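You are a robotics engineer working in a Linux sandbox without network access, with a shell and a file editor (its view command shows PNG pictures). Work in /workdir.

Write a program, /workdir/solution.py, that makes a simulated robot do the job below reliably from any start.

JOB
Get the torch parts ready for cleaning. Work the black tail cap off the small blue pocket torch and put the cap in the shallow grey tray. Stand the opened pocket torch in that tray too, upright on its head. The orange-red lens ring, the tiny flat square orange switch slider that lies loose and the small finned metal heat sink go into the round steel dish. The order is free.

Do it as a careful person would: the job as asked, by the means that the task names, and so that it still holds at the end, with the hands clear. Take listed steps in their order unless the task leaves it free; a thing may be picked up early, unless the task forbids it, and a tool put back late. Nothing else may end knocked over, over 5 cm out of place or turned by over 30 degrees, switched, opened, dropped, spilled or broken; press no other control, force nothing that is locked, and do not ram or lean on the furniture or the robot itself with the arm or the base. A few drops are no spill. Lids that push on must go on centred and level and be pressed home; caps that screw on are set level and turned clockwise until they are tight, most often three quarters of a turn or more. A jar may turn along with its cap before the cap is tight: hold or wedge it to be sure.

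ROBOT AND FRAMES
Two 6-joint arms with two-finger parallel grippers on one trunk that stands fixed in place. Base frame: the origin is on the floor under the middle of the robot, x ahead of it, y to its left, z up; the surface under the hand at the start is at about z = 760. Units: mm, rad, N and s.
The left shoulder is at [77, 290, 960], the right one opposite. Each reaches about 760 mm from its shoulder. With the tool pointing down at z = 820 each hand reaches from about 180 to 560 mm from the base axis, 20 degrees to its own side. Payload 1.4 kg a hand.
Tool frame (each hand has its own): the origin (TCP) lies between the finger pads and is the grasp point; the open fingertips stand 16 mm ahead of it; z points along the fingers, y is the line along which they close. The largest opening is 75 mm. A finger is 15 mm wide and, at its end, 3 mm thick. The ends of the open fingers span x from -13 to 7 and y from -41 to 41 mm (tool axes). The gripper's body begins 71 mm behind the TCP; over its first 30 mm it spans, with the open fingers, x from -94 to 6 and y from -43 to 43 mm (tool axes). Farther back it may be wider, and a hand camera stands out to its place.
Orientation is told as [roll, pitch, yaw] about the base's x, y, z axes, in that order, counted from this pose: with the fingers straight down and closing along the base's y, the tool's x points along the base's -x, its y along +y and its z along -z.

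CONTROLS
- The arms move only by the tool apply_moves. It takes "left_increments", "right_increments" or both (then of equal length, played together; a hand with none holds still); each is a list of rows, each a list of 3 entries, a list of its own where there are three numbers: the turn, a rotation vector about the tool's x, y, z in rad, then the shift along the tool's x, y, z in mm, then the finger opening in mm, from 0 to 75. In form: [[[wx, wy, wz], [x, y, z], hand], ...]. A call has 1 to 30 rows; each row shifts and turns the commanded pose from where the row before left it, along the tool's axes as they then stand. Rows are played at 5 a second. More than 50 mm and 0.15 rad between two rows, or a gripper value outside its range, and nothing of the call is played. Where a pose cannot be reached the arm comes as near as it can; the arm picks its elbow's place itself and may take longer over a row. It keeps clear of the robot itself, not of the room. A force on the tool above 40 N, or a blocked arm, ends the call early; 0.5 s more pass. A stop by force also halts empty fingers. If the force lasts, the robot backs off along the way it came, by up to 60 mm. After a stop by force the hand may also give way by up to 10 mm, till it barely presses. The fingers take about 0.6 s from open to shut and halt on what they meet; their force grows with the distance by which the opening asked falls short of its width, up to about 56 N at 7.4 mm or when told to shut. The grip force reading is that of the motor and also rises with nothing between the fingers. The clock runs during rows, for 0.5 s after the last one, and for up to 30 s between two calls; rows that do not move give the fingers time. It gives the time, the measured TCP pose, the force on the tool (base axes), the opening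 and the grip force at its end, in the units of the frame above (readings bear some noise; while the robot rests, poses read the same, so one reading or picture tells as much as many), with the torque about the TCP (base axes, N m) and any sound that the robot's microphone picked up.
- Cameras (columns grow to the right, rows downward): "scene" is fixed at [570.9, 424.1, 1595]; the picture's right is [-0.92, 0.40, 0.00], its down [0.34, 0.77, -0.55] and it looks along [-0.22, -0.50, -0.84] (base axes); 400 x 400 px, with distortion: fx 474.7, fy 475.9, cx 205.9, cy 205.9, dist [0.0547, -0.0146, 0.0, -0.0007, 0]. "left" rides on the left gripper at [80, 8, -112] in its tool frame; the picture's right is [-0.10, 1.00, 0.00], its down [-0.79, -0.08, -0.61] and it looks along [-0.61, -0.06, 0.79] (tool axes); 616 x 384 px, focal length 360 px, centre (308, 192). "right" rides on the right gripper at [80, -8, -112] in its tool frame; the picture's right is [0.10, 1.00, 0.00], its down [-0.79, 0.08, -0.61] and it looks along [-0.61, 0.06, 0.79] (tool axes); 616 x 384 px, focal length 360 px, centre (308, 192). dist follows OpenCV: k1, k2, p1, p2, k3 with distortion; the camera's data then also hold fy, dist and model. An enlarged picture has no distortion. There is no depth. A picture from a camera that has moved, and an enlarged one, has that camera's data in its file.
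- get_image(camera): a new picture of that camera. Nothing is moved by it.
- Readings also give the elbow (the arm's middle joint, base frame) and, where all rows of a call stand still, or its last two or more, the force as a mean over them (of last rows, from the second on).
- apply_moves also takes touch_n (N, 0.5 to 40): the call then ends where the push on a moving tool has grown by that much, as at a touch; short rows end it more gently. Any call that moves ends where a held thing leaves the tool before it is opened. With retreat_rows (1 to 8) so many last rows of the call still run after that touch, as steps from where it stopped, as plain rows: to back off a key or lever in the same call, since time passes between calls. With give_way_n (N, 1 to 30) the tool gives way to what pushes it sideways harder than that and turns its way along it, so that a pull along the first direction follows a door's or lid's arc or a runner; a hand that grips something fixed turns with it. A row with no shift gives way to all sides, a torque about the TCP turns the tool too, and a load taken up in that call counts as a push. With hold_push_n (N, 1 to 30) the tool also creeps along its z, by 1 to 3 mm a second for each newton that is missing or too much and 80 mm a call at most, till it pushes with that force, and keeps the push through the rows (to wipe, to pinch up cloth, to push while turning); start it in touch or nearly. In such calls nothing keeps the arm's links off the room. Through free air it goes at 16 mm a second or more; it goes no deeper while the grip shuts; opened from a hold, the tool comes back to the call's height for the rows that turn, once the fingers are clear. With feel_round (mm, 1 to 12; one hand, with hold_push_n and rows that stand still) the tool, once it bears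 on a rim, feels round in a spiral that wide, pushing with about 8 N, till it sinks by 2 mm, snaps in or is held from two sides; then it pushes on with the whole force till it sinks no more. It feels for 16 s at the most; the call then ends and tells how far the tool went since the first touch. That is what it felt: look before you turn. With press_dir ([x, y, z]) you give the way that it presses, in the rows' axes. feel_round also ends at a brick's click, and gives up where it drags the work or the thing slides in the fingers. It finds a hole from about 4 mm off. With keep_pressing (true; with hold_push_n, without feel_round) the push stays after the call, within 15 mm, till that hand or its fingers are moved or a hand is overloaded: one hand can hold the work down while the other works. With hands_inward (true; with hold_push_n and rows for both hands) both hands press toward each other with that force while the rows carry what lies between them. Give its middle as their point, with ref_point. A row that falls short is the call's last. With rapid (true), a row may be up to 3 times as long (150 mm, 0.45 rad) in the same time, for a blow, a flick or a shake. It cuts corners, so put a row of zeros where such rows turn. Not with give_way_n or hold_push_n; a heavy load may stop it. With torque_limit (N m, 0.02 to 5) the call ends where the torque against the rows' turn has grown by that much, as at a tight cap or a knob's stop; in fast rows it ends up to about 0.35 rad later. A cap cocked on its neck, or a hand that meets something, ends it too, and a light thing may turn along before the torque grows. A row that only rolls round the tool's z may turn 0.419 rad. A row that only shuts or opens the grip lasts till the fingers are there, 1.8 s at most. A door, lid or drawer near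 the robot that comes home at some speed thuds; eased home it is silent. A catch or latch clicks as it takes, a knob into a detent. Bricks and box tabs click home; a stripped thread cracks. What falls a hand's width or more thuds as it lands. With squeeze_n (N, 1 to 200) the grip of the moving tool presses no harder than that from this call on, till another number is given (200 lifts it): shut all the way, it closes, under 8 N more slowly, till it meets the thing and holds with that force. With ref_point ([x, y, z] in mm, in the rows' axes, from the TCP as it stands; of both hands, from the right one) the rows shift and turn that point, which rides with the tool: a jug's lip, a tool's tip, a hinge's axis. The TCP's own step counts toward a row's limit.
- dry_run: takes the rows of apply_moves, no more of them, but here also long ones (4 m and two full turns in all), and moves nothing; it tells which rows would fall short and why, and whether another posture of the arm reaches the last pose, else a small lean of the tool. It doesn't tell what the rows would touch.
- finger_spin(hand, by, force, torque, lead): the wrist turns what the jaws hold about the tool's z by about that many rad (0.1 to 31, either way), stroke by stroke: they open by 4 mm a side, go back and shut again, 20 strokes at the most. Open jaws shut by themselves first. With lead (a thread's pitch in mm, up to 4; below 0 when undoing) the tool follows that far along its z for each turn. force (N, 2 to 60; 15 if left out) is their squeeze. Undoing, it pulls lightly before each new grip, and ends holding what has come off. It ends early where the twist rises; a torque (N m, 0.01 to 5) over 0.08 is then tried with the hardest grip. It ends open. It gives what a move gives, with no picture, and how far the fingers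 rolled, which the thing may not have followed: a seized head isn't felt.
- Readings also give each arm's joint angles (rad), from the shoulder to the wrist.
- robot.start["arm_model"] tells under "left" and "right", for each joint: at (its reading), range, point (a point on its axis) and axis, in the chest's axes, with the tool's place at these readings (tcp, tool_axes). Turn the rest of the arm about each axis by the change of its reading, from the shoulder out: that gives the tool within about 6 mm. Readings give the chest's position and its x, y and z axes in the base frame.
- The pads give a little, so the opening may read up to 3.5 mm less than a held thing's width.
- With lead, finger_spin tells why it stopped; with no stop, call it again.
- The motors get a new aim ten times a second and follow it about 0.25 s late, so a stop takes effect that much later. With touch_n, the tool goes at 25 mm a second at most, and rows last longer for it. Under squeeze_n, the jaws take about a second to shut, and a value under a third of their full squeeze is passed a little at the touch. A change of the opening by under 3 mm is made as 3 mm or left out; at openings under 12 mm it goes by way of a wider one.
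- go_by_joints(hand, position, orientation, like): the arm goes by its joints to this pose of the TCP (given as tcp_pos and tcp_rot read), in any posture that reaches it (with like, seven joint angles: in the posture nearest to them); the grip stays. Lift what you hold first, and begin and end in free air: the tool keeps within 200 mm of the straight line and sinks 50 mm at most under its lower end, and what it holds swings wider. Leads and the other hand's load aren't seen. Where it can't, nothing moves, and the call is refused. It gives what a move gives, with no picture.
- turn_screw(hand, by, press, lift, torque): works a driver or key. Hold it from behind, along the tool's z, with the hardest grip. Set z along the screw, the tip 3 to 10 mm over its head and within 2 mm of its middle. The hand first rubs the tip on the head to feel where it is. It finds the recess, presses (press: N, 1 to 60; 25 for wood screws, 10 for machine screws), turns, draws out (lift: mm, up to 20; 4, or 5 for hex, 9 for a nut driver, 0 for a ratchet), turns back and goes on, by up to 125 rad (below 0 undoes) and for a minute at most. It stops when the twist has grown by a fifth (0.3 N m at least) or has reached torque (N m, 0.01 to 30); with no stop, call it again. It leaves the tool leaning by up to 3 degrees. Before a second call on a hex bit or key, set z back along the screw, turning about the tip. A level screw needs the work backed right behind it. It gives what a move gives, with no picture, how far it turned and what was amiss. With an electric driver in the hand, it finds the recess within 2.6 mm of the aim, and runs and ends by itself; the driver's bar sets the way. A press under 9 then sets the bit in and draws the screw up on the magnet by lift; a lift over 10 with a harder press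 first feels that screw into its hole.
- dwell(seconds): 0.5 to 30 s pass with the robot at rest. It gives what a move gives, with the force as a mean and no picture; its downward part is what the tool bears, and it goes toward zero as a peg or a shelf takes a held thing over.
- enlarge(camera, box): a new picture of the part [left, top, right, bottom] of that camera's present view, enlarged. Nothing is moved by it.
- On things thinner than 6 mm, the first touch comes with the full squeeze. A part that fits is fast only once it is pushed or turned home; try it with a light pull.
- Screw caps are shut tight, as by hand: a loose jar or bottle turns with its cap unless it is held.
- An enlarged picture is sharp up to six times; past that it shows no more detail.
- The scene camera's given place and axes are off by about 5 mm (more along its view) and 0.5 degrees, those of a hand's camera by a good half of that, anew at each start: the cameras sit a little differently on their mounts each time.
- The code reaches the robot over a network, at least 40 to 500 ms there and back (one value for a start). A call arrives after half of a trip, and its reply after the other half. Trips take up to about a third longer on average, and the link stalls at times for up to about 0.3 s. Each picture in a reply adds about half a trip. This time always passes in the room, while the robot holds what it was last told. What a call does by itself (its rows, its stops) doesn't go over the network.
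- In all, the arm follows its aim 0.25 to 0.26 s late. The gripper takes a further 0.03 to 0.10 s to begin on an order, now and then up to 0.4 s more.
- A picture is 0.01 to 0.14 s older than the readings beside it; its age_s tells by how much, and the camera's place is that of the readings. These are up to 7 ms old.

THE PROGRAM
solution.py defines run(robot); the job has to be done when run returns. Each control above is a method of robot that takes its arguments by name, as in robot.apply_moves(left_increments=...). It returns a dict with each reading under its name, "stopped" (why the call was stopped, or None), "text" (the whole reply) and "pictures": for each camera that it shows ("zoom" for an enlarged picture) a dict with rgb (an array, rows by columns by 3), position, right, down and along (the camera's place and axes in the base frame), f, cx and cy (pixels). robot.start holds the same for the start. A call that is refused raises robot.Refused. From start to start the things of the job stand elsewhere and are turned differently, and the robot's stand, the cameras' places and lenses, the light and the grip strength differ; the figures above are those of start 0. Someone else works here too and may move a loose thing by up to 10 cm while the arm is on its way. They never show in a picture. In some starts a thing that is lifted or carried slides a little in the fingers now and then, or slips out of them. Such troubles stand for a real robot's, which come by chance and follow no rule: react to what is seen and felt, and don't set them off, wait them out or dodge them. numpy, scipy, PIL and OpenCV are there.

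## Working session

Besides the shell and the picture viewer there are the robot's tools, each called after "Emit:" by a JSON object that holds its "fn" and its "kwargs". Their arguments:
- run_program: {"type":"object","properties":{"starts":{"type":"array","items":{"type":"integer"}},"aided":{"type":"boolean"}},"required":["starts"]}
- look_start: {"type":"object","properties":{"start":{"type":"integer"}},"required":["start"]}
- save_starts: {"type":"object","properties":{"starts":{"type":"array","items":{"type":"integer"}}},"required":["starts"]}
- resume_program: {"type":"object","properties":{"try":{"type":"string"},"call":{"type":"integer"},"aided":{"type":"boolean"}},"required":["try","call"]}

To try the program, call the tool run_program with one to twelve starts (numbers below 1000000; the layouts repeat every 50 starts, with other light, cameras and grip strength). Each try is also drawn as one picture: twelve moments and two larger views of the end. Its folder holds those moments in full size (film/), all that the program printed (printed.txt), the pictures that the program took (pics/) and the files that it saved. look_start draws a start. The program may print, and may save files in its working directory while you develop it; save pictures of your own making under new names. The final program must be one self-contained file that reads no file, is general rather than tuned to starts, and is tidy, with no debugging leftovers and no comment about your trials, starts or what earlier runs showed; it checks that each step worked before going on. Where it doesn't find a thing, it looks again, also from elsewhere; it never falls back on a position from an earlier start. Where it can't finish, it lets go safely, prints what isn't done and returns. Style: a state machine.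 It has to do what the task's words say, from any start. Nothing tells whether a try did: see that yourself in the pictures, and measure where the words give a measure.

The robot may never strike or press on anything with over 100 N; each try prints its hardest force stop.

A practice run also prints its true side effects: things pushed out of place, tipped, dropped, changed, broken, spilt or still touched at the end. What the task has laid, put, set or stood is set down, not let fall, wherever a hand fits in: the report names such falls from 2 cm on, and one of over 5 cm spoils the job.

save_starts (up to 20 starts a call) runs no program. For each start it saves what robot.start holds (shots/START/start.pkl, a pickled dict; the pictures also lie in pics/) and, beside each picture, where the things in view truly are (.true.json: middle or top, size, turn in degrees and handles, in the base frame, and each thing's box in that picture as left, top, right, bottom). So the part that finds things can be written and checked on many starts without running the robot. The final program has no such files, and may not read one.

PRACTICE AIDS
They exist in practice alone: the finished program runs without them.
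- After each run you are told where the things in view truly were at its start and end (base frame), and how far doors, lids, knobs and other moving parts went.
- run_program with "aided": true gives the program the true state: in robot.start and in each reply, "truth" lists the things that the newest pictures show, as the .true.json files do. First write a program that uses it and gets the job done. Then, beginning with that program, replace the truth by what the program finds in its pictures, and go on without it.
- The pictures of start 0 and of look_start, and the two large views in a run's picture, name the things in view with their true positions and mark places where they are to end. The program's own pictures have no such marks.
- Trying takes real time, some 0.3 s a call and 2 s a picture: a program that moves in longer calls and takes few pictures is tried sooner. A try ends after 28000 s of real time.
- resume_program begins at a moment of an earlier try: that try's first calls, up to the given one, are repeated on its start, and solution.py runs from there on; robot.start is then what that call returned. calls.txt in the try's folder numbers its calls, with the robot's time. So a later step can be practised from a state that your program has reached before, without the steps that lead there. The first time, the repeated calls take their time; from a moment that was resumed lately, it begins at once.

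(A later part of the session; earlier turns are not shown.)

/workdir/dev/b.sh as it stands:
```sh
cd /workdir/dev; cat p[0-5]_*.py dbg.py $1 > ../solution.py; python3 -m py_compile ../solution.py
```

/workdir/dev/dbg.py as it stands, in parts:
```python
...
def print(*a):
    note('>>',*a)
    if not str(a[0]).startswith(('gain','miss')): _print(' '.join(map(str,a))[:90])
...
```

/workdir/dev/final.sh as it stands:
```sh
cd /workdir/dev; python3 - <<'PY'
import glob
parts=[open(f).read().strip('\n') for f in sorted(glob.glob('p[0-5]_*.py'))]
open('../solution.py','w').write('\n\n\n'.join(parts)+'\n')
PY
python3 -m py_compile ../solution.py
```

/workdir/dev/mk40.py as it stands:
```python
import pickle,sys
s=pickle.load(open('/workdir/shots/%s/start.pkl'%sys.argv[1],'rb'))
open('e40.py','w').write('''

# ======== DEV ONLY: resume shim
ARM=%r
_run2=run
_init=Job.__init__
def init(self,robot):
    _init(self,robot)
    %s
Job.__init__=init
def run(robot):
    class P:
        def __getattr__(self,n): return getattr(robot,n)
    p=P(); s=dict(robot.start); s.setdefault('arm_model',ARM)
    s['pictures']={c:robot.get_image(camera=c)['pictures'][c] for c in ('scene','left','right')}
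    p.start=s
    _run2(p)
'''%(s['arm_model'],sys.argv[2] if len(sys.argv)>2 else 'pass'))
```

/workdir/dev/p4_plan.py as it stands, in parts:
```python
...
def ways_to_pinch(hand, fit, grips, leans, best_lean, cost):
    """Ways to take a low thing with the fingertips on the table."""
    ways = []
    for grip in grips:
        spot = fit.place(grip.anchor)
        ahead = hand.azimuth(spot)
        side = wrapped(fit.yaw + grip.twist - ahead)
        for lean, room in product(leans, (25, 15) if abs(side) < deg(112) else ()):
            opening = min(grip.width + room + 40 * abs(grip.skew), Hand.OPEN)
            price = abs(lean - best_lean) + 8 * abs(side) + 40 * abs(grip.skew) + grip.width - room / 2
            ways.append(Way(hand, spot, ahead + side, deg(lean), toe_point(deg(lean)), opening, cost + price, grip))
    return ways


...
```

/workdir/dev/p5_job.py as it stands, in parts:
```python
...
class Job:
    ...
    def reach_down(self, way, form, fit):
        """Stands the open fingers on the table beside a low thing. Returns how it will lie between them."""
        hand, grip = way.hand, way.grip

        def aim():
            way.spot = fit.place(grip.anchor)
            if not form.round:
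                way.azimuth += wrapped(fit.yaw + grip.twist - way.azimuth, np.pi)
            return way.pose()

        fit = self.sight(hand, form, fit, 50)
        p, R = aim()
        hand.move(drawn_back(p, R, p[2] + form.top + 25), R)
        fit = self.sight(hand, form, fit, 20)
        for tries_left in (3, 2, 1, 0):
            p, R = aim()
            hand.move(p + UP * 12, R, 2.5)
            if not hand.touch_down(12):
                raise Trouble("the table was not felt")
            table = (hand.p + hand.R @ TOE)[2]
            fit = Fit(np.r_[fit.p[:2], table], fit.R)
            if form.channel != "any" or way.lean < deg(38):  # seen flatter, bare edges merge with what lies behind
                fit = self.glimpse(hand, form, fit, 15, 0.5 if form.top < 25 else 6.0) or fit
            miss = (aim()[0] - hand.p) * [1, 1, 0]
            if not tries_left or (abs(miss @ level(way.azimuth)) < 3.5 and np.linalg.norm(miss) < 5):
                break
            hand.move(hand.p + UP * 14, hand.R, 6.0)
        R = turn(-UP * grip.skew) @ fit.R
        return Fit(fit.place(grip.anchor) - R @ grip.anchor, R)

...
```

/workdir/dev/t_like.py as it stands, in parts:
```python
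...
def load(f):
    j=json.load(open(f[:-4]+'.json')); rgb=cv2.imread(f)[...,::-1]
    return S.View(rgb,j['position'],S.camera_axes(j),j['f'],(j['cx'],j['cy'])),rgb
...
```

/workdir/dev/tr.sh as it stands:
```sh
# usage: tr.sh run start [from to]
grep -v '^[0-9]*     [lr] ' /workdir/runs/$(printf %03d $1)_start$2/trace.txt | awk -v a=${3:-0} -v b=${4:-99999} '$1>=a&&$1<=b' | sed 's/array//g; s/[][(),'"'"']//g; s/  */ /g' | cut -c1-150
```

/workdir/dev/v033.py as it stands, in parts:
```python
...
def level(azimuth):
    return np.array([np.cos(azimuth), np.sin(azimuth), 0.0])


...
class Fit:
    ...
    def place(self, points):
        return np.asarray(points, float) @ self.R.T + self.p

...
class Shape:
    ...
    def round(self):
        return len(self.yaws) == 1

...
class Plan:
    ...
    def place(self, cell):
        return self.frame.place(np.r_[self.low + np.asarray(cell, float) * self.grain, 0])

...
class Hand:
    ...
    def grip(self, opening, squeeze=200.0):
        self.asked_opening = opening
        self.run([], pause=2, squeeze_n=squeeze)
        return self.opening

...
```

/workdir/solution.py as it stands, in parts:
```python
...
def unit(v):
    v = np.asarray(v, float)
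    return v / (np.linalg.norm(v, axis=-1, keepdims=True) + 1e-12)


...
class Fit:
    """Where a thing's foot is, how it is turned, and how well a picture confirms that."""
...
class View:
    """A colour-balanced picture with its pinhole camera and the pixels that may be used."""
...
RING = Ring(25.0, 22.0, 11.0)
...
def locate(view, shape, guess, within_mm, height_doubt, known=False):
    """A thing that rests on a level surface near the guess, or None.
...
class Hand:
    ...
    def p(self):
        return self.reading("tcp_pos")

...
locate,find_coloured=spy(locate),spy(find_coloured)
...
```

```bash
cd /workdir/dev && sh tr.sh 36 40 | head -70; ls ../runs/036_start40/dbg | head -60 | tr '\n' ' '; cat m.py
```

```text
0 == prepare pocket torch
2 == survey pocket torch
14 see tray 567.4 -283.6 760. d 62.4 -243.6 0. 0. 0. 56 0.76
14 see dish 665.8 206. 760. d 160.8 246. 0. 0. 0. 0 0.8
14 see torch 669.1 28.1 759.9 d 164.1 68.1 -0.1 0.1 0. 0 0.77
14 see torch1 None
14 see ring 493.8 69.4 760. d -11.2 109.4 0. 0. 0. 2 0.81
15 see sink 546.3 172.7 760. d -5.7 -3.3 0. 0. 0. 120 0.82
16 see slider 428.4 238.6 759.9 d -0.6 -0.4 -0.1 -0.1 -0. 93 0.8
16 == take pocket torch
16 way right 669.1 28.1 759.9 az 28 0 lean 60 op 75 gap 47 24 0
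18 see torch 673.8 22.7 762.6 d 4.7 -5.3 2.7 0.8 0.4 0 0.91
20 see torch 673.2 23.1 765. d -0.7 0.3 2.4 0.1 -0.4 0 0.93
26 see torch 669.7 26.4 766.9 d -3.5 3.3 2. 0. -0.4 0 0.95
29 see torch 670.5 26.9 765.9 d 0.8 0.5 -1.1 -0.2 -0.6 0 0.94
31 == lay_aside pocket torch
31 way right 510. 0. 760. az 34 0 lean 60 op 49 gap 29 None
32 see torch 669.2 26.2 798. d 1.6 0.5 0.7 -0.1 0.5 0 0.96
35 see torch 511. -0.7 829.8 d -0.3 0.7 0.5 -1.2 0. 5 0.96
41 == survey pocket torch
52 see tray 567.4 -283.6 760. d 62.4 -243.6 0. 0. 0. 56 0.77
52 see dish 665.8 206. 760. d 160.8 246. 0. 0. 0. 0 0.79
52 see torch 518.4 11.6 759.9 d 13.4 51.6 -0.1 0.1 -0. 0 0.79
52 see torch1 None
52 see ring 493.8 69.5 760. d -11.2 109.5 0. 0. 0. 3 0.81
53 see sink 546.3 172.7 760. d -5.7 -3.3 0. 0. 0. 120 0.82
54 see slider 428.1 238.6 759.9 d -0.9 -0.4 -0.1 -0.1 -0. 93 0.78
54 == take pocket torch
54 way right 518.4 11.6 759.9 az 34 0 lean 30 op 75 gap 57 24 0
56 see torch 519.7 3.2 758.3 d 1.3 -8.3 -1.6 1.9 2.1 0 0.87
58 see torch 520.1 1.8 761. d 0.4 -1.5 2.7 0.1 0.9 0 0.86
64 see torch 519.6 3.4 762.1 d -0.5 1.6 1.1 -0.1 0.6 0 0.87
70 see torch 517.9 5.9 763. d -1.6 2.5 0.9 -0.1 0.5 0 0.86
72 == hand_over pocket torch
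75 see torch 500.1 -26.8 853.5 d 0.9 -0.2 0.9 -18.7 -32.2 17 0.96
77 see torch 493.5 -42.2 860.1 d -6.6 -15.3 6.6 -17.7 -32.5 18 0.73
79 see torch 492. -42.5 860.4 d -1.5 -0.3 0.3 -17.7 -32.1 18 0.7
81 see torch 490.6 -41.3 860.4 d -1.4 1.1 -0. -17.5 -32.2 18 0.69
84 == face_cap pocket torch
86 see torch 502.9 -29.5 852.6 d 13.2 11.8 -7.2 -19.6 -32.6 17 0.76
88 see torch 500.5 -26.4 846.1 d -2.4 3.1 -6.5 -17.2 -32.7 18 0.6
89 == twist_cap pocket torch
90 see torch 500.1 -26.1 846.1 d -0.4 0.3 -0. -17.6 -32.6 18 0.6
92 see torch 499.9 -26.2 847. d -0.2 -0.1 0.9 -17.7 -32.7 18 0.65
94 == pull_cap pocket torch
98 == twist_cap pocket torch
99 see torch 501.8 -27.4 845.6 d 1.9 -1.2 -1.4 -17.2 -33.5 18 0.68
102 see torch 501.2 -26.9 844.7 d -0.6 0.5 -0.8 -16.9 -33.6 18 0.63
104 == pull_cap pocket torch
108 == twist_cap pocket torch
109 see torch 503.7 -23.8 844.6 d 2.4 3.1 -0.2 -16.7 -34.8 17 0.66
111 see torch 503.8 -23.7 844.5 d 0.1 0.1 -0. -16.5 -34.8 17 0.64
113 == pull_cap pocket torch
117 see torch 502. -22.8 843.7 d -1.8 0.9 -0.9 -16.9 -34.6 17 0.77
117 == put tail cap
117 way right 542.2 -320.9 764. az -3 0 lean 10 op 44 gap 18 None
120 see tray 566.2 -299.2 760. d -1.2 -15.6 0. 0. 0. 56 0.75
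122 see tray 562.6 -299.2 760. d -3.6 0. 0. 0. 0. 58 0.71
129 see cap 541.5 -335.2 760.9 d 1.3 0.2 -0.4 1.4 2.2 12 0.97
129 == take_barrel opened pocket torch
129 way right 592.6 -246.3 764. az 6 0 lean 30 op 60 gap 35 None
134 see torch 512.8 -14.8 857.3 d 12.4 15.6 -7. -20.8 -32.2 16 0.86
136 see torch 511.4 -14.9 858.8 d -1.4 -0.2 1.5 -20.8 -32.6 16 0.9
138 see torch 510.6 -14.4 859.8 d -0.8 0.5 0.9 -20.7 -32.8 16 0.89
142 == put opened pocket torch
142 way right 592.6 -246.3 764. az 6 0 lean 30 op 59 gap 34 None
144 see tray 566.2 -301.6 760. d -1.2 -18. 0. 0. 0. 56 0.75
145 see torch 464. -291.3 844.6 d -3.9 -1.4 -2. 21.9 2.4 -31 0.87
147 see tray 569.8 -294.4 760. d 3.6 7.2 0. 0. 0. 56 0.65
148 see torch 589.9 -270. 812.2 d -0.2 -0.3 0.6 0.4 0.6 -30 0.92
014_dish.jpg 014_ring.jpg 014_torch.jpg 014_torch.pkl 014_torch1.jpg 014_torch1.pkl 014_tray.jpg 015_sink.jpg 015_sink.pkl 016_slider.jpg 016_slider.pkl 018_torch.jpg 018_torch.pkl 020_torch.jpg 020_torch.pkl 026_torch.jpg 026_torch.pkl 029_torch.jpg 029_torch.pkl 032_torch.jpg 032_torch.pkl 035_torch.jpg 035_torch.pkl 052_dish.jpg 052_ring.jpg 052_torch.jpg 052_torch.pkl 052_torch1.jpg 052_torch1.pkl 052_tray.jpg 053_sink.jpg 053_sink.pkl 054_slider.jpg 054_slider.pkl 056_torch.jpg 056_torch.pkl 058_torch.jpg 058_torch.pkl 064_torch.jpg 064_torch.pkl 070_torch.jpg 070_torch.pkl 075_torch.jpg 075_torch.pkl 077_torch.jpg 077_torch.pkl 079_torch.jpg 079_torch.pkl 081_torch.jpg 081_torch.pkl 086_torch.jpg 086_torch.pkl 088_torch.jpg 088_torch.pkl 090_torch.jpg 090_torch.pkl 092_torch.jpg 092_torch.pkl 099_torch.jpg 099_torch.pkl import cv2,sys,numpy as np
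def mont(files,out,cols,scale=1.0):
    ims=[cv2.imread(f) if isinstance(f,str) else f for f in files]
    h=max(i.shape[0] for i in ims);w=max(i.shape[1] for i in ims)
    rows=(len(ims)+cols-1)//cols
    M=np.zeros((rows*h,cols*w,3),np.uint8)
    for k,i in enumerate(ims):
        M[k//cols*h:k//cols*h+i.shape[0],k%cols*w:k%cols*w+i.shape[1]]=i
        if isinstance(files[k],str): cv2.putText(M,files[k].split('/')[-1][:-4],(k%cols*w+2,k//cols*h+14),0,.5,(0,255,0),1)
    if scale!=1: M=cv2.resize(M,None,fx=scale,fy=scale,interpolation=cv2.INTER_AREA if scale<1 else cv2.INTER_CUBIC)
    cv2.imwrite(out,M)
if __name__=='__main__':
    mont(sys.argv[4:],sys.argv[1],int(sys.argv[2]),float(sys.argv[3]))
```

View /workdir/runs/036_start40/film.png

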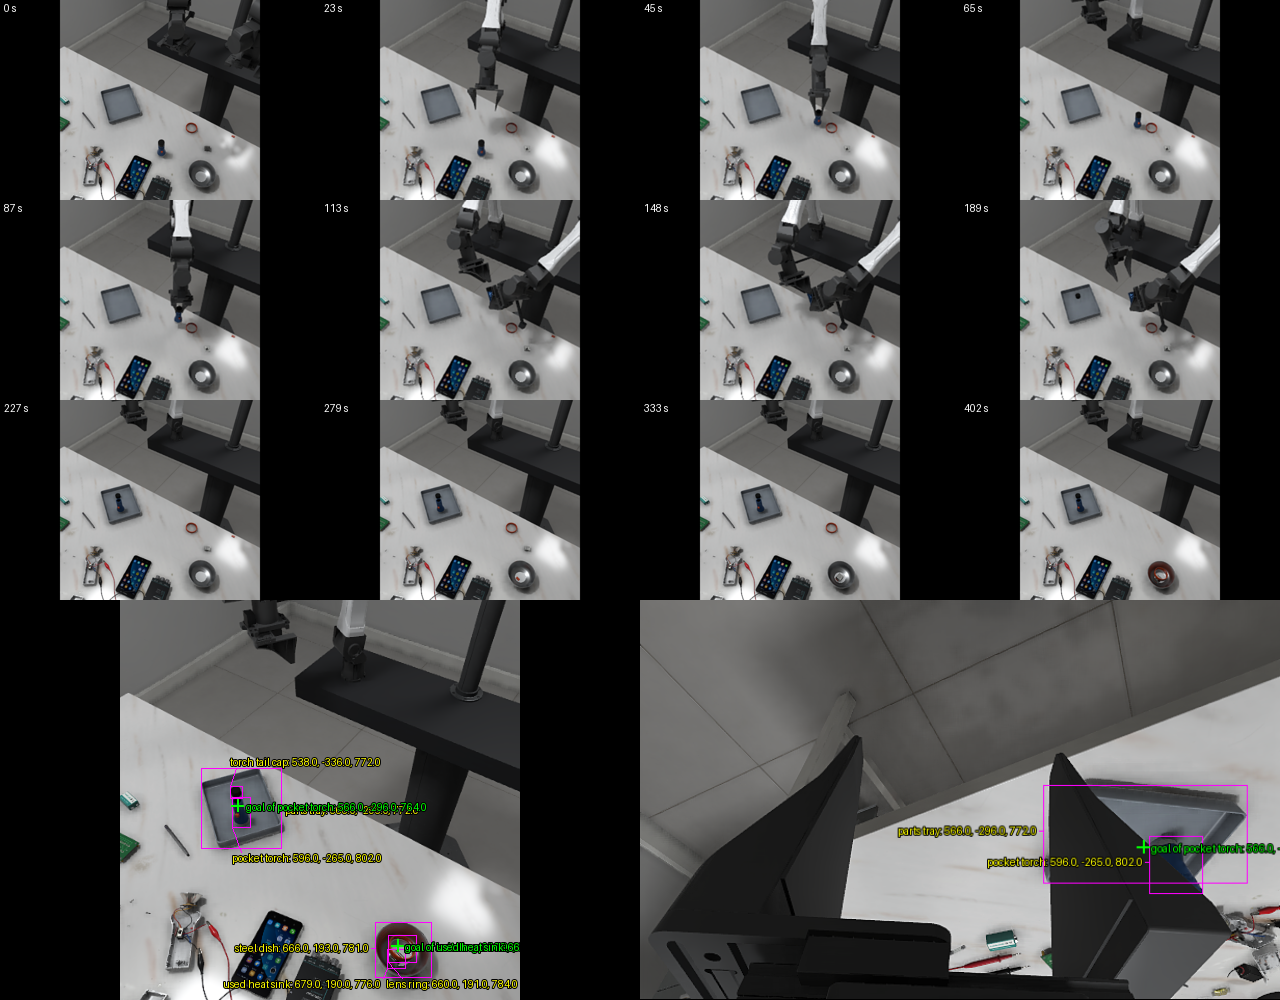

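```bash
cd /workdir/dev && D=../runs/036_start40/dbg; python3 m.py /tmp/a.png 3 0.6 $D/018_torch.jpg $D/020_torch.jpg $D/026_torch.jpg $D/029_torch.jpg $D/032_torch.jpg $D/035_torch.jpg; grep -E '^(1[6-9]|2[0-9]|3[0-9]|40) ' ../runs/036_start40/trace.txt | grep -E '^[0-9]+     [lr]' | cut -c1-120; cat hp.py; grep -n "" ../runs/034_start41/printed.txt; grep -n -i "squeeze" ../runs/034_start41/calls.txt | cut -c1-160 | tail -22
```

```text
17     r 24 [556.7 -34.4 918.5] F [0.4, 0.2, -0.1] op 75.0 0.0 23.5  
19     r 7 [644.4   6.7 863.1] F [-6.6, -2.0, 0.2] op 75.0 0.0 25.8  
21     r 5 [669.1  19.1 849.9] F [-8.0, -3.0, 1.3] op 75.0 0.0 27.6  
22     r 2 [668.3  21.7 848.7] F [-3.4, -2.7, 1.1] op 75.0 0.0 28.7  
23     r 2 [667.2  17.3 840.4] F [1.7, 2.0, 1.7] op 75.0 0.0 29.7  
24     r 2 [668.1  18.7 843.5] F [10.7, 6.0, -2.1] op 75.0 0.0 30.7  
25     r 2 [667.4  21.4 845.6] F [1.6, 0.0, -1.3] op 75.0 0.1 31.8  
27     r 2 [666.4  22.7 853.9] F [7.7, 3.7, -1.4] op 75.0 0.0 33.0  
28     r 2 [663.3  23.7 848.3] F [2.4, 1.2, 1.1] op 75.0 0.1 34.1  
30     r 2 [663.   23.8 847.8] F [-3.2, -1.7, 1.6] op 23.8 58.0 35.8  
31     r 4 [662.3  23.3 879.9] F [-0.5, 0.1, -3.5] op 23.8 57.7 37.2  
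33     r 5 [639.2  11.  892. ] F [7.9, 2.8, -0.8] op 23.8 57.7 39.1  
34     r 11 [504.1  -5.2 911.1] F [5.9, 3.8, -1.1] op 23.8 58.3 41.9  
36     r 4 [506.1  -4.4 863.1] F [-2.2, -0.5, 1.9] op 23.8 58.3 43.6  
37     r 2 [507.3  -3.4 850.3] F [-1.5, -1.4, 2.5] op 23.8 57.6 44.6  
38     r 5 [510.5  -1.3 846.2] F [-0.3, 0.7, 4.1] op 23.8 58.1 46.2 push 
39     r 5 [513.7   0.5 845.9] F [0.0, -0.8, 3.6] op 23.8 58.1 47.9 push 
40     r 2 [513.2   1.3 846.7] F [-0.5, 0.4, 0.0] op 48.8 0.0 49.5  
# hand pictures of a run between scene pictures a and b (indices into the list of scene pictures)
import sys,glob,json,m
d='/workdir/runs/%s/pics/'%sys.argv[1]
sc=sorted(int(f.split('/')[-1].split('_')[0]) for f in glob.glob(d+'*_scene.png')); print(sc)
a,b=int(sys.argv[2]),int(sys.argv[3]); fs=[]
for f in sorted(glob.glob(d+'*.png')):
    n=int(f.split('/')[-1].split('_')[0])
    if sc[a]<=n<=sc[b]:
        j=json.load(open(f[:-4]+'.json'))
        if j['position'][2]<1250 or 'scene' in f: fs.append(f)
m.mont(fs,'/tmp/a.png',int(sys.argv[4]),float(sys.argv[5]))
1:take: the switch slider is not where it was
2:take: the left fingers shut to 0.0 mm instead of 14
```

View /tmp/a.png

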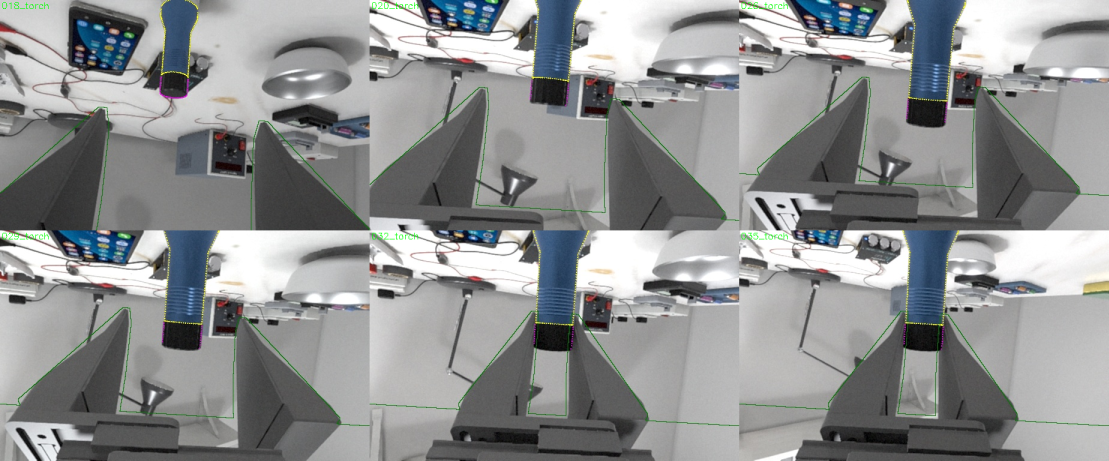

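```bash
cd /workdir/dev && head -5 ../runs/034_start41/calls.txt; sed -n 150,235p ../runs/034_start41/calls.txt | cut -c1-100 | awk '{printf "%s | ", $0} END{print ""}'; cat ../runs/034_start42/printed.txt
```

```text
1 0.1 s enlarge
2 0.2 s enlarge
3 3.7 s apply_moves
4 7.3 s apply_moves
5 7.3 s get_image
150 191.4 s enlarge | 151 195.6 s apply_moves | 152 195.6 s enlarge | 153 197.9 s apply_moves | 154 197.9 s enlarge | 155 199.0 s apply_moves | 156 199.9 s apply_moves | 157 201.5 s apply_moves | 158 203.0 s apply_moves | 159 203.1 s enlarge | 160 206.2 s apply_moves | 161 207.7 s apply_moves | 162 209.1 s apply_moves | 163 210.8 s apply_moves | 164 215.0 s apply_moves | 165 215.0 s get_image | 166 215.1 s enlarge | 167 215.2 s enlarge | 168 215.3 s enlarge | 169 215.3 s enlarge | 170 215.4 s enlarge | 171 215.5 s enlarge | 172 219.3 s enlarge | 173 221.6 s enlarge | 174 221.8 s enlarge | 175 222.0 s enlarge | 176 226.2 s apply_moves | 177 226.3 s enlarge | 178 228.9 s apply_moves | 179 229.0 s enlarge | 180 230.8 s apply_moves | 181 231.7 s apply_moves | 182 232.7 s apply_moves | 183 233.7 s apply_moves | 184 234.7 s apply_moves | 185 235.6 s apply_moves | 186 237.2 s apply_moves | 187 238.8 s apply_moves | 188 238.8 s enlarge | 189 241.5 s apply_moves | 190 242.9 s apply_moves | 191 245.4 s apply_moves | 192 247.3 s apply_moves | 193 247.4 s enlarge | 194 249.4 s apply_moves | 195 250.4 s apply_moves | 196 250.5 s enlarge | 197 252.2 s apply_moves | 198 253.1 s apply_moves | 199 254.7 s apply_moves | 200 256.3 s apply_moves | 201 257.7 s apply_moves | 202 259.2 s apply_moves | 203 261.3 s apply_moves | 204 262.6 s apply_moves | 205 262.6 s enlarge | 206 263.0 s enlarge | 207 267.8 s apply_moves | 208 267.9 s get_image | 209 267.9 s enlarge | 210 268.0 s enlarge | 211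 268.1 s enlarge | 212 268.2 s enlarge | 213 268.2 s enlarge | 214 268.3 s enlarge | 215 273.0 s enlarge | 216 273.6 s enlarge | 217 274.2 s enlarge | 218 274.8 s enlarge | 219 275.4 s enlarge | 220 276.0 s enlarge | 221 276.6 s enlarge | 222 277.3 s enlarge | 223 277.5 s enlarge | 224 277.7 s enlarge | 225 277.9 s enlarge | 226 282.6 s apply_moves | 227 282.6 s enlarge | 228 284.5 s apply_moves | 229 284.6 s enlarge | 230 285.8 s apply_moves | 231 286.7 s apply_moves | 232 288.3 s apply_moves | 233 289.8 s apply_moves | 234 289.9 s enlarge | 235 292.5 s apply_moves | 
take: the lens ring is not where it was
take: the lens ring is not where it was
take: the left fingers shut to 0.0 mm instead of 50
```

```bash
cd /workdir/dev && sed -n 235,275p ../runs/034_start41/calls.txt | cut -c1-100 | awk '{printf "%s | ", $0} END{print ""}'; python3 - <<'E'
import glob,json
d='/workdir/runs/034_start41/pics/'
out=[]
for f in sorted(glob.glob(d+'*.png')):
    j=json.load(open(f[:-4]+'.json'))
    if j['position'][2]<1250 or 'scene' in f: out.append(f.split('/')[-1][:-4]+('' if 'scene' in f else str([round(v) for v in j['position']]).replace(' ','')))
print(*out[28:])
E
```

```text
235 292.5 s apply_moves | 236 293.8 s apply_moves | 237 296.2 s apply_moves | 238 298.6 s apply_moves | 239 298.6 s enlarge | 240 300.6 s apply_moves | 241 300.6 s enlarge | 242 302.3 s apply_moves | 243 303.3 s apply_moves | 244 304.2 s apply_moves | 245 305.8 s apply_moves | 246 307.3 s apply_moves | 247 309.0 s apply_moves | 248 310.5 s apply_moves | 249 311.7 s apply_moves | 250 313.4 s apply_moves | 251 315.0 s apply_moves | 252 316.8 s apply_moves | 253 316.8 s enlarge | 254 317.1 s enlarge | 255 321.3 s apply_moves | 256 321.3 s get_image | 257 321.4 s enlarge | 258 321.5 s enlarge | 259 321.6 s enlarge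 | 260 321.6 s enlarge | 261 321.7 s enlarge | 262 321.8 s enlarge | 263 325.8 s enlarge | 264 326.2 s enlarge | 265 326.8 s enlarge | 266 327.3 s enlarge | 267 327.8 s enlarge | 268 328.2 s enlarge | 269 328.8 s enlarge | 270 329.4 s enlarge | 271 329.6 s enlarge | 272 329.8 s enlarge | 273 334.5 s apply_moves | 274 334.6 s enlarge | 275 336.8 s apply_moves | 
118_zoom[424,-180,864] 126_zoom[365,-292,1022] 127_zoom[365,-292,1022] 131_zoom[397,-238,935] 132_zoom[397,-238,935] 140_zoom[407,-240,930] 143_scene 156_zoom[343,298,984] 158_zoom[380,271,885] 164_scene 176_zoom[370,264,954] 179_zoom[432,218,857] 184_zoom[440,221,835] 191_scene 203_zoom[372,254,983] 206_zoom[384,217,905] 215_zoom[400,223,864] 221_zoom[439,240,978] 224_zoom[520,220,893] 234_zoom[436,239,981] 235_zoom[436,239,981] 237_scene 257_zoom[314,164,983] 259_zoom[342,138,901] 264_zoom[346,138,866] 270_zoom[442,240,982] 272_zoom[533,221,891] 285_zoom[439,239,980] 286_zoom[439,239,980] 288_scene 306_zoom[444,23,970] 308_zoom[484,53,857] 313_zoom[484,66,844] 318_zoom[448,236,965] 321_zoom[529,220,888] 330_zoom[444,234,981] 331_zoom[444,234,981] 333_scene
```

```bash
cd /workdir/dev && P=../runs/034_start41/pics; python3 m.py /tmp/a.png 2 0.9 $P/179_zoom.png $P/184_zoom.png $P/215_zoom.png $P/185_left.png 2>/dev/null || python3 m.py /tmp/a.png 2 0.9 $P/179_zoom.png $P/184_zoom.png $P/215_zoom.png; ls $P | sed -n '1,400p' | grep -E '^1[78][0-9].*png' | tr '\n' ' '; sed -n 128,150p ../runs/034_start41/calls.txt | awk '{printf "%s | ", $0} END{print ""}'
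```

```text
170_zoom.png 171_zoom.png 172_zoom.png 173_zoom.png 174_zoom.png 176_zoom.png 179_zoom.png 184_zoom.png 128 171.9 s enlarge | 129 172.5 s enlarge | 130 172.7 s enlarge | 131 172.9 s enlarge | 132 176.3 s apply_moves | 133 176.4 s enlarge | 134 178.5 s apply_moves | 135 178.5 s enlarge | 136 179.7 s apply_moves | 137 181.1 s apply_moves | 138 182.4 s apply_moves | 139 185.9 s apply_moves | 140 186.0 s get_image | 141 186.1 s enlarge | 142 186.2 s enlarge | 143 186.2 s enlarge | 144 186.3 s enlarge | 145 186.4 s enlarge | 146 186.5 s enlarge | 147 190.4 s enlarge | 148 191.1 s enlarge | 149 191.3 s enlarge | 150 191.4 s enlarge | 
```

View /tmp/a.png

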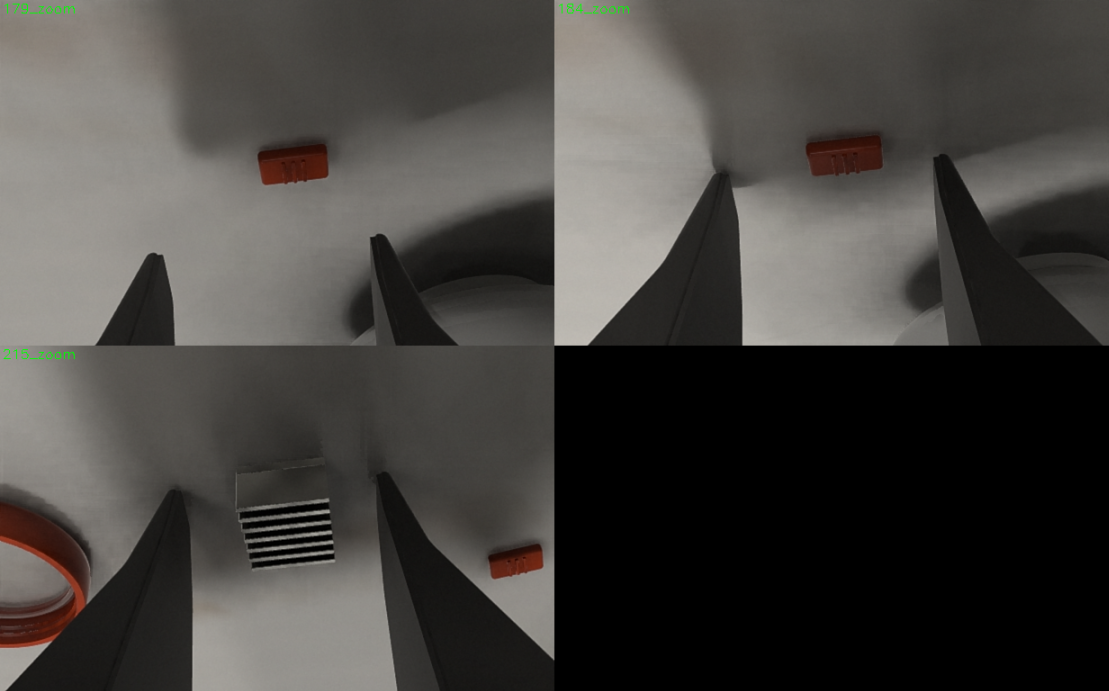

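```bash
cd /workdir/dev && sh final.sh && cat rp.py | head -40; cat > t_ring.py <<'E'
import sys,pickle,glob; sys.path.insert(0,'/workdir')
from solution import *
rows=[]
for f in sorted(glob.glob('/workdir/runs/0[123]*/dbg/*_ring.pkl')):
    if int(f.split('/')[3][:3])<19: continue
    rgb,eye,axes,fo,c,us,nm,g,a,k,fn,res=pickle.load(open(f,'rb'))
    if fn!='locate' or a[1]!=0.5: continue
    v=View(rgb,eye,axes,fo,c,us); G=Fit(*g)
    A=locate(v,RING,G,15,0.5,True); B=locate(v,RING,G,15,6.0,True)
    d=unit((G.p-eye)*[1,1,0])
    if A and B: rows.append((round(eye[2]-G.p[2]),f.split('/')[3],round((A.p-G.p)@d,1),round((B.p-G.p)@d,1),round(B.p[2]-G.p[2],1),round(A.support,2),round(B.support,2)))
    else: print(f,bool(A),bool(B))
for r in sorted(rows): print(*r)
E
python3 t_ring.py
```

```text
# replay a saved find
import sys,pickle,glob,os
src=''.join(open(f).read() for f in sorted(glob.glob('/workdir/dev/p[0-5]_*.py')))
exec(src)
np.set_printoptions(precision=2,suppress=True,linewidth=200)
BY={v:k for k,v in NAMES.items()}
def load(f):
    rgb,eye,axes,ff,c,us,name,g,a,k,fn,res=pickle.load(open(f,'rb'))
    return View(rgb,eye,axes,ff,c,us),(BY[name] if isinstance(name,str) else FORMS[BY[name[0]]][name[1]]),Fit(*g),a,k,fn,res and Fit(*res)
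def draw(view,items,g=.7):
    im=(255*np.clip(view.rgb[:,:,::-1]/230,0,1)**g).astype(np.uint8).copy()
    e=cv2.morphologyEx(np.uint8(view.usable),cv2.MORPH_GRADIENT,np.ones((2,2),np.uint8))>0; im[e]=(0,120,0)
    for shape,fit in items:
        if fit is None: continue
        for ch,P,T,O in shape.outline(fit.local(view.eye)):
            for u in view.project(fit.place(P)):
                cv2.circle(im,tuple(np.int32(np.clip(u,-5000,5000)*8).tolist()),5,{'blue':(0,255,255),'dark':(255,0,255)}.get(ch,(0,255,0)),-1,shift=3)
    return im
def sheet(ims,cols,out='/tmp/m.png',s=1.0):
    h=max(i.shape[0] for i in ims);w=max(i.shape[1] for i in ims);rows=(len(ims)+cols-1)//cols
    M=np.zeros((rows*h,cols*w,3),np.uint8)
    for k,i in enumerate(ims): M[k//cols*h:k//cols*h+i.shape[0],k%cols*w:k%cols*w+i.shape[1]]=i
    cv2.imwrite(out,cv2.resize(M,None,fx=s,fy=s,interpolation=cv2.INTER_AREA))
def label(im,t): cv2.putText(im,t,(4,16),0,.55,(0,0,255),1);return im
def scatter(x,y,c=None,t='',w=290,h=220,xl=None,yl=None):
    im=np.full((h,w,3),255,np.uint8);xl=xl or max(np.abs(x).max(),1e-6)*1.05;yl=yl or max(np.abs(y).max(),1e-6)*1.05
    cv2.line(im,(w//2,0),(w//2,h),(200,200,200));cv2.line(im,(0,h//2),(w,h//2),(200,200,200));cv2.rectangle(im,(0,0),(w-1,h-1),(0,0,0))
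    for i,(a,b) in enumerate(zip(x,y)): cv2.circle(im,(int(w/2+a/xl*w/2),int(h/2-b/yl*h/2)),2,(0,0,255) if c is not None and c[i] else (200,0,0),-1)
    cv2.putText(im,f'{t} x{xl:.3g} y{yl:.3g}',(3,12),0,.42,(0,0,0),1);return im
TN={SLIDER:'switch cap',HEAT_SINK:'used heat sink',CAP:'torch tail cap',RING:'lens ring',DISH:'steel dish',TRAY:'parts tray',CAPPED_TORCH:'pocket torch',OPEN_TORCH:'pocket torch'}
_L={}
def log(d):
    if d not in _L: _L[d]=pickle.load(open(d+'/log.pkl','rb'))
    return _L[d]
def truth(d,n,name):
    for c,k,r in log(d)[:n][::-1]:
        for t in r.get('truth') or []:
            if t['name']==name and 'centre' in t: return t
/workdir/runs/019_start15/dbg/266_ring.pkl False True
/workdir/runs/020_start26/dbg/289_ring.pkl False True
47 026_start64 1.4 0.4 -0.4 0.81 0.84
48 019_start19 2.9 3.1 -2.0 0.68 0.8
82 021_start27 -1.6 -2.6 -0.5 0.82 0.76
82 022_start27 -0.4 -0.2 -0.1 0.82 0.82
83 021_start29 1.9 3.0 -0.8 0.75 0.8
83 022_start29 2.0 1.6 -1.1 0.74 0.74
86 026_start54 -2.2 -1.5 -0.5 0.82 0.83
93 020_start25 1.4 1.3 -0.6 0.75 0.75
93 024_start25 1.0 1.0 -0.7 0.75 0.75
93 026_start51 -0.9 -0.6 -0.3 0.84 0.84
94 019_start22 -1.5 -2.2 -0.4 0.82 0.76
94 019_start25 1.5 1.4 -0.4 0.74 0.74
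94 025_start22 -1.3 -1.7 -1.4 0.8 0.75
94 026_start59 2.3 1.7 0.2 0.8 0.82
95 020_start22 -1.6 -2.4 -0.9 0.81 0.75
95 025_start21 2.0 1.6 -0.6 0.73 0.73
96 019_start21 2.3 1.9 -0.4 0.73 0.73
96 020_start21 -0.1 -0.4 -0.3 0.75 0.76
96 020_start21 2.2 1.4 0.0 0.74 0.73
96 023_start21 1.8 1.4 -0.4 0.75 0.75
96 024_start21 1.7 1.3 -0.8 0.74 0.73
97 024_start21 0.2 -0.1 -0.6 0.76 0.74
99 019_start24 0.1 1.3 -0.4 0.76 0.82
99 020_start24 2.4 1.5 -0.6 0.79 0.8
99 022_start11 0.5 -0.9 -1.0 0.83 0.78
100 021_start11 0.6 -0.9 -0.8 0.82 0.77
100 024_start24 0.6 1.8 -0.2 0.76 0.83
100 026_start55 -0.4 0.6 -2.1 0.73 0.84
102 021_start2 1.7 2.1 -1.4 0.73 0.84
102 023_start2 -0.5 -1.8 -2.7 0.54 0.72
102 023_start2 4.4 3.1 -2.7 0.55 0.71
102 026_start57 -0.8 1.0 -1.4 0.73 0.82
103 020_start22 -1.2 -1.9 -0.4 0.79 0.76
103 022_start2 0.9 1.3 -1.1 0.71 0.84
103 023_start2 0.2 0.5 -1.3 0.7 0.85
103 026_start58 -1.6 -2.3 0.8 0.83 0.77
103 026_start62 -0.2 -0.4 0.7 0.81 0.82
103 030_start120 -1.7 -1.2 -1.3 0.78 0.83
104 025_start26 0.1 -0.1 0.2 0.83 0.83
104 026_start56 1.0 0.4 0.7 0.83 0.83
104 026_start60 -3.2 -2.8 1.0 0.83 0.85
105 019_start26 0.2 -0.1 -0.2 0.82 0.82
105 020_start26 0.3 -0.1 0.1 0.81 0.82
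105 022_start3 0.4 0.1 0.2 0.83 0.83
105 024_start22 -2.2 -1.8 -0.3 0.82 0.84
105 036_start40 -1.4 -1.3 0.7 0.83 0.84
106 020_start23 1.7 2.3 -0.4 0.76 0.84
106 021_start3 0.0 -0.4 0.8 0.83 0.85
106 024_start23 1.7 1.0 -0.5 0.77 0.77
106 026_start50 0.7 1.7 -1.4 0.74 0.82
106 026_start63 2.0 2.4 -0.1 0.78 0.85
107 019_start23 1.5 2.0 -0.7 0.77 0.84
107 021_start28 -0.1 -0.5 -0.5 0.82 0.84
107 022_start28 0.6 -0.7 -0.7 0.79 0.77
```

```bash
cd /workdir/dev && python3 - <<'E'
s=open('p5_job.py').read()
s=s.replace("0.5 if form.top < 25 else 6.0) or fit","0.5 if form.radius < 20 else 6.0) or fit")
s=s.replace('''            miss = (aim()[0] - hand.p) * [1, 1, 0]
            if not tries_left or (abs(miss @ level(way.azimuth)) < 3.5 and np.linalg.norm(miss) < 5):
                break
''','''            miss, ahead = (aim()[0] - hand.p) * [1, 1, 0], level(way.azimuth)
            tolerance = min(3.5, np.ptp(fit.place(form.hull) @ ahead) / 4)
            if not tries_left or (abs(miss @ ahead) < tolerance and np.linalg.norm(miss) < 5):
                break
''')
open('p5_job.py','w').write(s)
s=open('p4_plan.py').read()
s=s.replace("+ 40 * abs(grip.skew) + grip.width - room / 2","+ 40 * abs(grip.skew) + 2 * grip.width - room / 2")
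open('p4_plan.py','w').write(s)
E
grep -n "grip.width - room" p4_plan.py; grep -B1 get_image ../runs/034_start42/calls.txt | awk '{printf "%s | ", $0} END{print ""}'; python3 mk40.py 42 "self.torch=OPEN_TORCH; self.placed={CAP,OPEN_TORCH,SLIDER,HEAT_SINK}"; sh b.sh e40.py;  python3 - <<'E'
import glob,json
d='/workdir/runs/034_start42/pics/'
out=[]
for f in sorted(glob.glob(d+'*.png')):
    j=json.load(open(f[:-4]+'.json'))
    if j['position'][2]<1250 or 'scene' in f: out.append(f.split('/')[-1][:-4]+('' if 'scene' in f else str([round(v) for v in j['position']]).replace(' ','')))
print(*out[28:])
E
```

```text
106:            price = abs(lean - best_lean) + 8 * abs(side) + 40 * abs(grip.skew) + 2 * grip.width - room / 2
4 9.0 s apply_moves | 5 9.3 s get_image | -- | 114 202.1 s apply_moves | 115 202.4 s get_image | -- | 150 260.4 s apply_moves | 151 260.8 s get_image | -- | 187 324.0 s apply_moves | 188 324.3 s get_image | -- | 210 360.4 s apply_moves | 211 360.7 s get_image | -- | 230 393.5 s apply_moves | 231 393.9 s get_image | -- | 282 477.4 s apply_moves | 283 477.7 s get_image | -- | 323 543.4 s apply_moves | 324 543.7 s get_image | 
084_zoom[366,-110,1001] 092_zoom[453,-242,1007] 096_zoom[310,-308,1022] 098_zoom[324,-364,930] 106_zoom[326,-364,917] 112_zoom[388,-244,909] 115_zoom[423,-203,886] 117_zoom[432,-182,875] 124_zoom[311,-332,1016] 125_zoom[311,-332,1016] 127_zoom[352,-312,936] 129_zoom[352,-312,936] 137_zoom[355,-310,933] 140_scene 141_zoom[404,779,1142] 142_zoom[404,779,1142] 143_zoom[404,779,1142] 144_zoom[404,779,1142] 145_zoom[404,779,1142] 146_zoom[404,779,1142] 147_zoom[404,779,1142] 150_zoom[301,135,975] 152_zoom[339,119,883] 157_zoom[338,123,860] 163_zoom[406,153,1004] 165_zoom[457,116,928] 176_zoom[402,152,1003] 177_zoom[402,152,1003] 180_scene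 181_zoom[404,779,1142] 182_zoom[404,779,1142] 183_zoom[404,779,1142] 184_zoom[404,779,1142] 185_zoom[404,779,1142] 186_zoom[404,779,1142] 187_zoom[404,779,1142] 188_zoom[404,779,1142] 191_zoom[215,253,986] 193_zoom[238,252,903] 199_zoom[240,250,867] 205_zoom[408,154,1002] 207_zoom[445,109,928] 217_zoom[401,151,1005] 218_zoom[401,151,1005] 220_scene 221_zoom[404,779,1142] 222_zoom[404,779,1142] 223_zoom[404,779,1142] 224_zoom[404,779,1142] 225_zoom[404,779,1142] 226_zoom[404,779,1142] 227_zoom[404,779,1142] 228_zoom[404,779,1142] 229_zoom[404,779,1142] 230_zoom[404,779,1142] 231_zoom[404,779,1142] 232_zoom[404,779,1142] 233_zoom[404,779,1142] 234_zoom[404,779,1142] 237_zoom[316,16,947] 239_zoom[365,-31,876] 244_scene 245_zoom[404,779,1142] 246_zoom[404,779,1142] 247_zoom[404,779,1142] 248_zoom[404,779,1142] 249_zoom[404,779,1142] 250_zoom[404,779,1142] 251_zoom[404,779,1142] 252_zoom[404,779,1142] 253_zoom[404,779,1142] 254_zoom[404,779,1142] 255_zoom[404,779,1142] 256_zoom[404,779,1142] 257_zoom[404,779,1142] 258_zoom[404,779,1142] 261_zoom[373,111,910] 265_scene 266_zoom[404,779,1142] 267_zoom[404,779,1142] 268_zoom[404,779,1142] 269_zoom[404,779,1142] 270_zoom[404,779,1142] 271_zoom[404,779,1142] 272_zoom[404,779,1142] 273_zoom[404,779,1142] 274_zoom[404,779,1142] 275_zoom[404,779,1142] 276_zoom[404,779,1142] 277_zoom[404,779,1142] 278_zoom[404,779,1142] 279_zoom[404,779,1142] 282_zoom[332,24,909] 284_zoom[412,-41,849] 290_zoom[451,-41,801] 303_zoom[473,-50,799] 313_zoom[465,-47,804] 320_scene 321_zoom[404,779,1142] 322_zoom[404,779,1142] 323_zoom[404,779,1142] 324_zoom[404,779,1142] 325_zoom[404,779,1142] 326_zoom[404,779,1142] 327_zoom[404,779,1142] 328_zoom[404,779,1142] 329_zoom[404,779,1142] 330_zoom[404,779,1142] 331_zoom[404,779,1142] 332_zoom[404,779,1142] 333_zoom[404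,779,1142] 334_zoom[404,779,1142] 336_zoom[320,-20,924] 339_zoom[393,-66,856] 344_zoom[425,-59,811] 349_zoom[404,151,999] 351_zoom[452,118,937] 360_zoom[404,154,1006] 361_zoom[404,154,1006] 363_scene 364_zoom[404,779,1142] 365_zoom[404,779,1142] 366_zoom[404,779,1142] 367_zoom[404,779,1142] 368_zoom[404,779,1142] 369_zoom[404,779,1142] 370_zoom[404,779,1142] 371_zoom[404,779,1142] 372_zoom[404,779,1142] 373_zoom[404,779,1142] 374_zoom[404,779,1142] 375_zoom[404,779,1142] 376_zoom[404,779,1142] 377_zoom[404,779,1142] 378_zoom[404,779,1142] 379_zoom[404,779,1142]
```

Emit:
{"fn": "resume_program", "kwargs": {"try": "034_start42", "call": 210, "aided": false}}

```text
start 42: the program ran to its end; ended at 498 s after 89 calls; force stops 0; side effects: none; picture: runs/037_start42/film.png
truly, at the start (base frame, mm): pocket torch middle [452.0, 25.0, 798.0], turned -6.0 degrees; parts tray top [453.0, -339.0, 764.0], turned 54.0 degrees; lens ring middle [516.0, -46.0, 765.0], turned -8.0 degrees; steel dish middle [545.0, 72.0, 781.0], turned -172.0 degrees; switch cap middle [449.0, 111.0, 761.0], turned -5.0 degrees; used heat sink middle [343.0, 244.0, 766.0], turned 91.0 degrees; torch tail cap middle [452.0, 25.0, 844.0], turned -6.0 degrees; pocket torch switch middle [450.0, 10.0, 802.0], slid to -0.0 (shut 0.0, open 6.0); parts tray middle [453.0, -339.0, 772.0], turned 54.0 degrees; treble knob middle [649.0, 52.0, 771.0], turned to 50.0 degrees (shut -135.0, open 135.0); bass knob middle [654.0, 33.0, 771.0], turned to -0.0 degrees (shut -135.0, open 135.0)
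truly, at the end (base frame, mm): pocket torch middle [483.0, -302.0, 802.0], turned -45.0 degrees; parts tray top [454.0, -334.0, 764.0], turned 54.0 degrees; lens ring middle [546.0, 86.0, 786.0], turned 14.0 degrees; steel dish middle [544.0, 76.0, 781.0], turned -168.0 degrees; used heat sink middle [549.0, 75.0, 775.0], turned 72.0 degrees; torch tail cap middle [422.0, -367.0, 772.0], turned -58.0 degrees; pocket torch switch middle [472.0, -313.0, 806.0], slid to -0.0 (shut 0.0, open 6.0); parts tray middle [454.0, -334.0, 772.0], turned 54.0 degrees; sponge middle [470.0, 600.0, 776.0]; stylus middle [620.0, -401.0, 764.0], turned 75.0 degrees
truly, parts that move: pocket torch switch slides from 0 (shut) to 6 (open) mm: -0 at the start, -0 to -0 on the way, -0 at the end; treble knob turns from -135 (shut) to 135 (open) degrees: 50 at the start, 50 to 50 on the way, 50 at the end; bass knob turns from -135 (shut) to 135 (open) degrees: -0 at the start, -0 to -0 on the way, -0 at the end; volume knob turns from 0 (shut) to 270 (open) degrees: 70 at the start, 70 to 70 on the way, 70 at the end; red clip jaw turns from 0 (shut) to 14 (open) degrees: -0 at the start, -0 to -0 on the way, -0 at the end; cell tester sliding contact slides from 0 (shut) to 12 (open) mm: 0 at the start, 0 to 0 on the way, 0 at the end; small black clip jaw turns from 0 (shut) to 14 (open) degrees: -0 at the start, -0 to -0 on the way, -0 at the end
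take: the lens ring is not where it was
```

```bash
cd /workdir/dev && cut -c1-150 ../runs/037_start42/trace.txt | sed 's/array//g; s/[][(),]//g; s/  */ /g' | grep -v "see tray\|see dish" | head -75; ls ../runs/037_start42/dbg | grep ring | grep jpg | tr '\n' ' '
```

```text
0 == prepare pocket torch
2 == survey pocket torch
7 see torch 500.3 -303.7 759.9 'd' -4.7 -263.7 -0.1 -0.1 -0. 0 0.92
7 see ring 602.8 -69.2 759.9 'd' 97.8 -29.2 -0.1 -0.1 0. 14 0.78
8 see sink None
9 see sink None
10 see sink None
11 see sink None
12 see sink None
13 see sink None
14 see sink None
15 see cap 440. -362. 759.9 'd' 1. -21. -0.1 -0.1 0. -4 0.93
16 see slider 749.7 -193. 760. 'd' 0.7 -24. 0. -0. 0. 72 0.54
17 see slider None
17 == take lens ring
17 way left 602.8 -69.2 759.9 az -31 3 lean 50 op 75 gap 2 50 0
18 l 26 471.1 11.7 900.7 F 0.0 -0.1 1.0 op 75.0 0.0 390.3 
19 see ring None
19 >> take: the lens ring is not where it was
19 == recover lens ring
20 l 2 471. 11.6 900.7 F -1.7 1.6 0.2 op 75.0 0.1 392.1 
21 l 4 439.2 29.9 935.9 F 4.5 -3.4 -0.8 op 75.0 0.0 393.8 
21 == survey lens ring
22 l 23 229.1 402.5 982. F 4.7 2.4 2.1 op 75.0 0.0 399.2 
27 see torch 500.2 -303.7 759.9 'd' -4.8 -263.7 -0.1 -0.1 -0. 0 0.92
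27 see ring 602.8 -69.2 759.9 'd' 97.8 -29.2 -0.1 -0.1 0. 10 0.78
28 see sink None
29 see sink None
30 see sink None
31 see sink None
32 see sink None
33 see sink None
34 see sink None
35 see cap 440. -362. 759.9 'd' 1. -21. -0.1 -0.1 0. 4 0.94
36 see slider 749.7 -193.1 760. 'd' 0.7 -23.1 0. -0. 0. 72 0.54
37 see slider None
37 == take lens ring
37 way right 602.8 -69.2 759.9 az 25 2 lean 35 op 75 gap 39 50 0
38 r 20 519.1 -108.5 898.4 F -6.9 -3.1 -1.6 op 75.0 0.1 427.4 
39 see ring 588. -66.5 764.5 'd' -14.7 2.7 4.6 0.8 -1.9 17 0.82
40 r 6 559.5 -81.6 816.4 F -6.0 -4.2 1.0 op 75.0 0.1 430.1 
41 see ring 586.7 -69.8 763.5 'd' -1.3 -3.4 -1. -0.6 -3.3 21 0.77
42 r 4 583.5 -72.5 793.8 F -3.0 -1.6 0.1 op 75.0 0.0 432.3 
43 r 2 577.6 -72.6 788.7 F 1.3 0.2 1.2 op 75.0 0.1 433.6 
44 r 2 581. -73.8 790.8 F -0.7 0.6 -2.0 op 75.0 0.1 434.9 
45 r 2 582.5 -72.6 789.5 F 0.9 0.4 1.5 op 75.0 0.1 436.1 
46 r 5 582. -72.9 780.1 F -0.6 -0.4 5.0 op 75.0 0.0 438.0 push 
47 r 5 582. -72.8 779.7 F -1.2 -0.5 5.3 op 74.8 0.0 439.9 push 
48 see ring 588.1 -72.7 761.9 'd' 1.3 -2.8 -1.9 -0.6 -3.2 21 0.75
49 r 2 584.2 -69.7 778.8 F -5.4 -2.4 3.4 op 49.6 16.3 443.5 
50 r 4 583.8 -70.3 808.9 F -0.9 0.1 -2.2 op 49.6 16.0 445.2 
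50 == put lens ring
50 way right 562.2 78.8 766.5 az 37 0 lean 50 op 59 gap 0 None
51 r 6 583.6 -70.5 893.1 F 6.0 1.3 -2.3 op 49.6 16.6 448.6 
52 r 6 490.6 20.4 920.9 F 8.0 5.9 1.4 op 49.6 16.0 450.6 
54 r 10 538.2 78.6 871.9 F 1.3 -0.7 1.4 op 49.6 16.4 454.3 
55 r 2 536.4 79.5 857.5 F 1.4 0.5 1.4 op 49.6 16.3 455.5 
57 r 3 535.3 81.7 817.7 F -0.6 -0.3 2.1 op 49.6 16.6 457.8 
58 r 2 536.4 82.3 805.5 F -0.1 -0.3 2.4 op 49.6 16.5 459.1 
59 r 5 540. 85.9 804.3 F 1.2 0.2 3.6 op 49.6 16.1 461.0 push 
60 r 2 539.8 85.5 802.1 F -0.8 -1.5 2.5 op 58.4 0.1 462.5 
61 r 5 539.5 82.9 850.1 F -0.4 -1.2 -1.9 op 58.4 0.0 464.3 
62 r 4 539.2 83.3 894.6 F 4.4 3.0 -2.6 op 74.4 0.1 466.0 
63 r 9 478.9 19.7 917.7 F 1.8 2.3 -1.1 op 74.4 0.1 468.6 
65 indish the lens ring True
65 == survey lens ring
66 r 25 233.8 -403.6 983.9 F 5.3 -0.4 2.0 op 74.4 0.2 475.9 
71 see torch 500.2 -303.7 759.9 'd' -4.8 -263.7 -0.1 -0.1 -0. 0 0.91
71 see ring None
72 see sink None
73 see sink None
74 see sink None
75 see sink None
76 see sink None
77 see sink None
007_ring.jpg 019_ring.jpg 027_ring.jpg 039_ring.jpg 041_ring.jpg 048_ring.jpg 071_ring.jpg 
```

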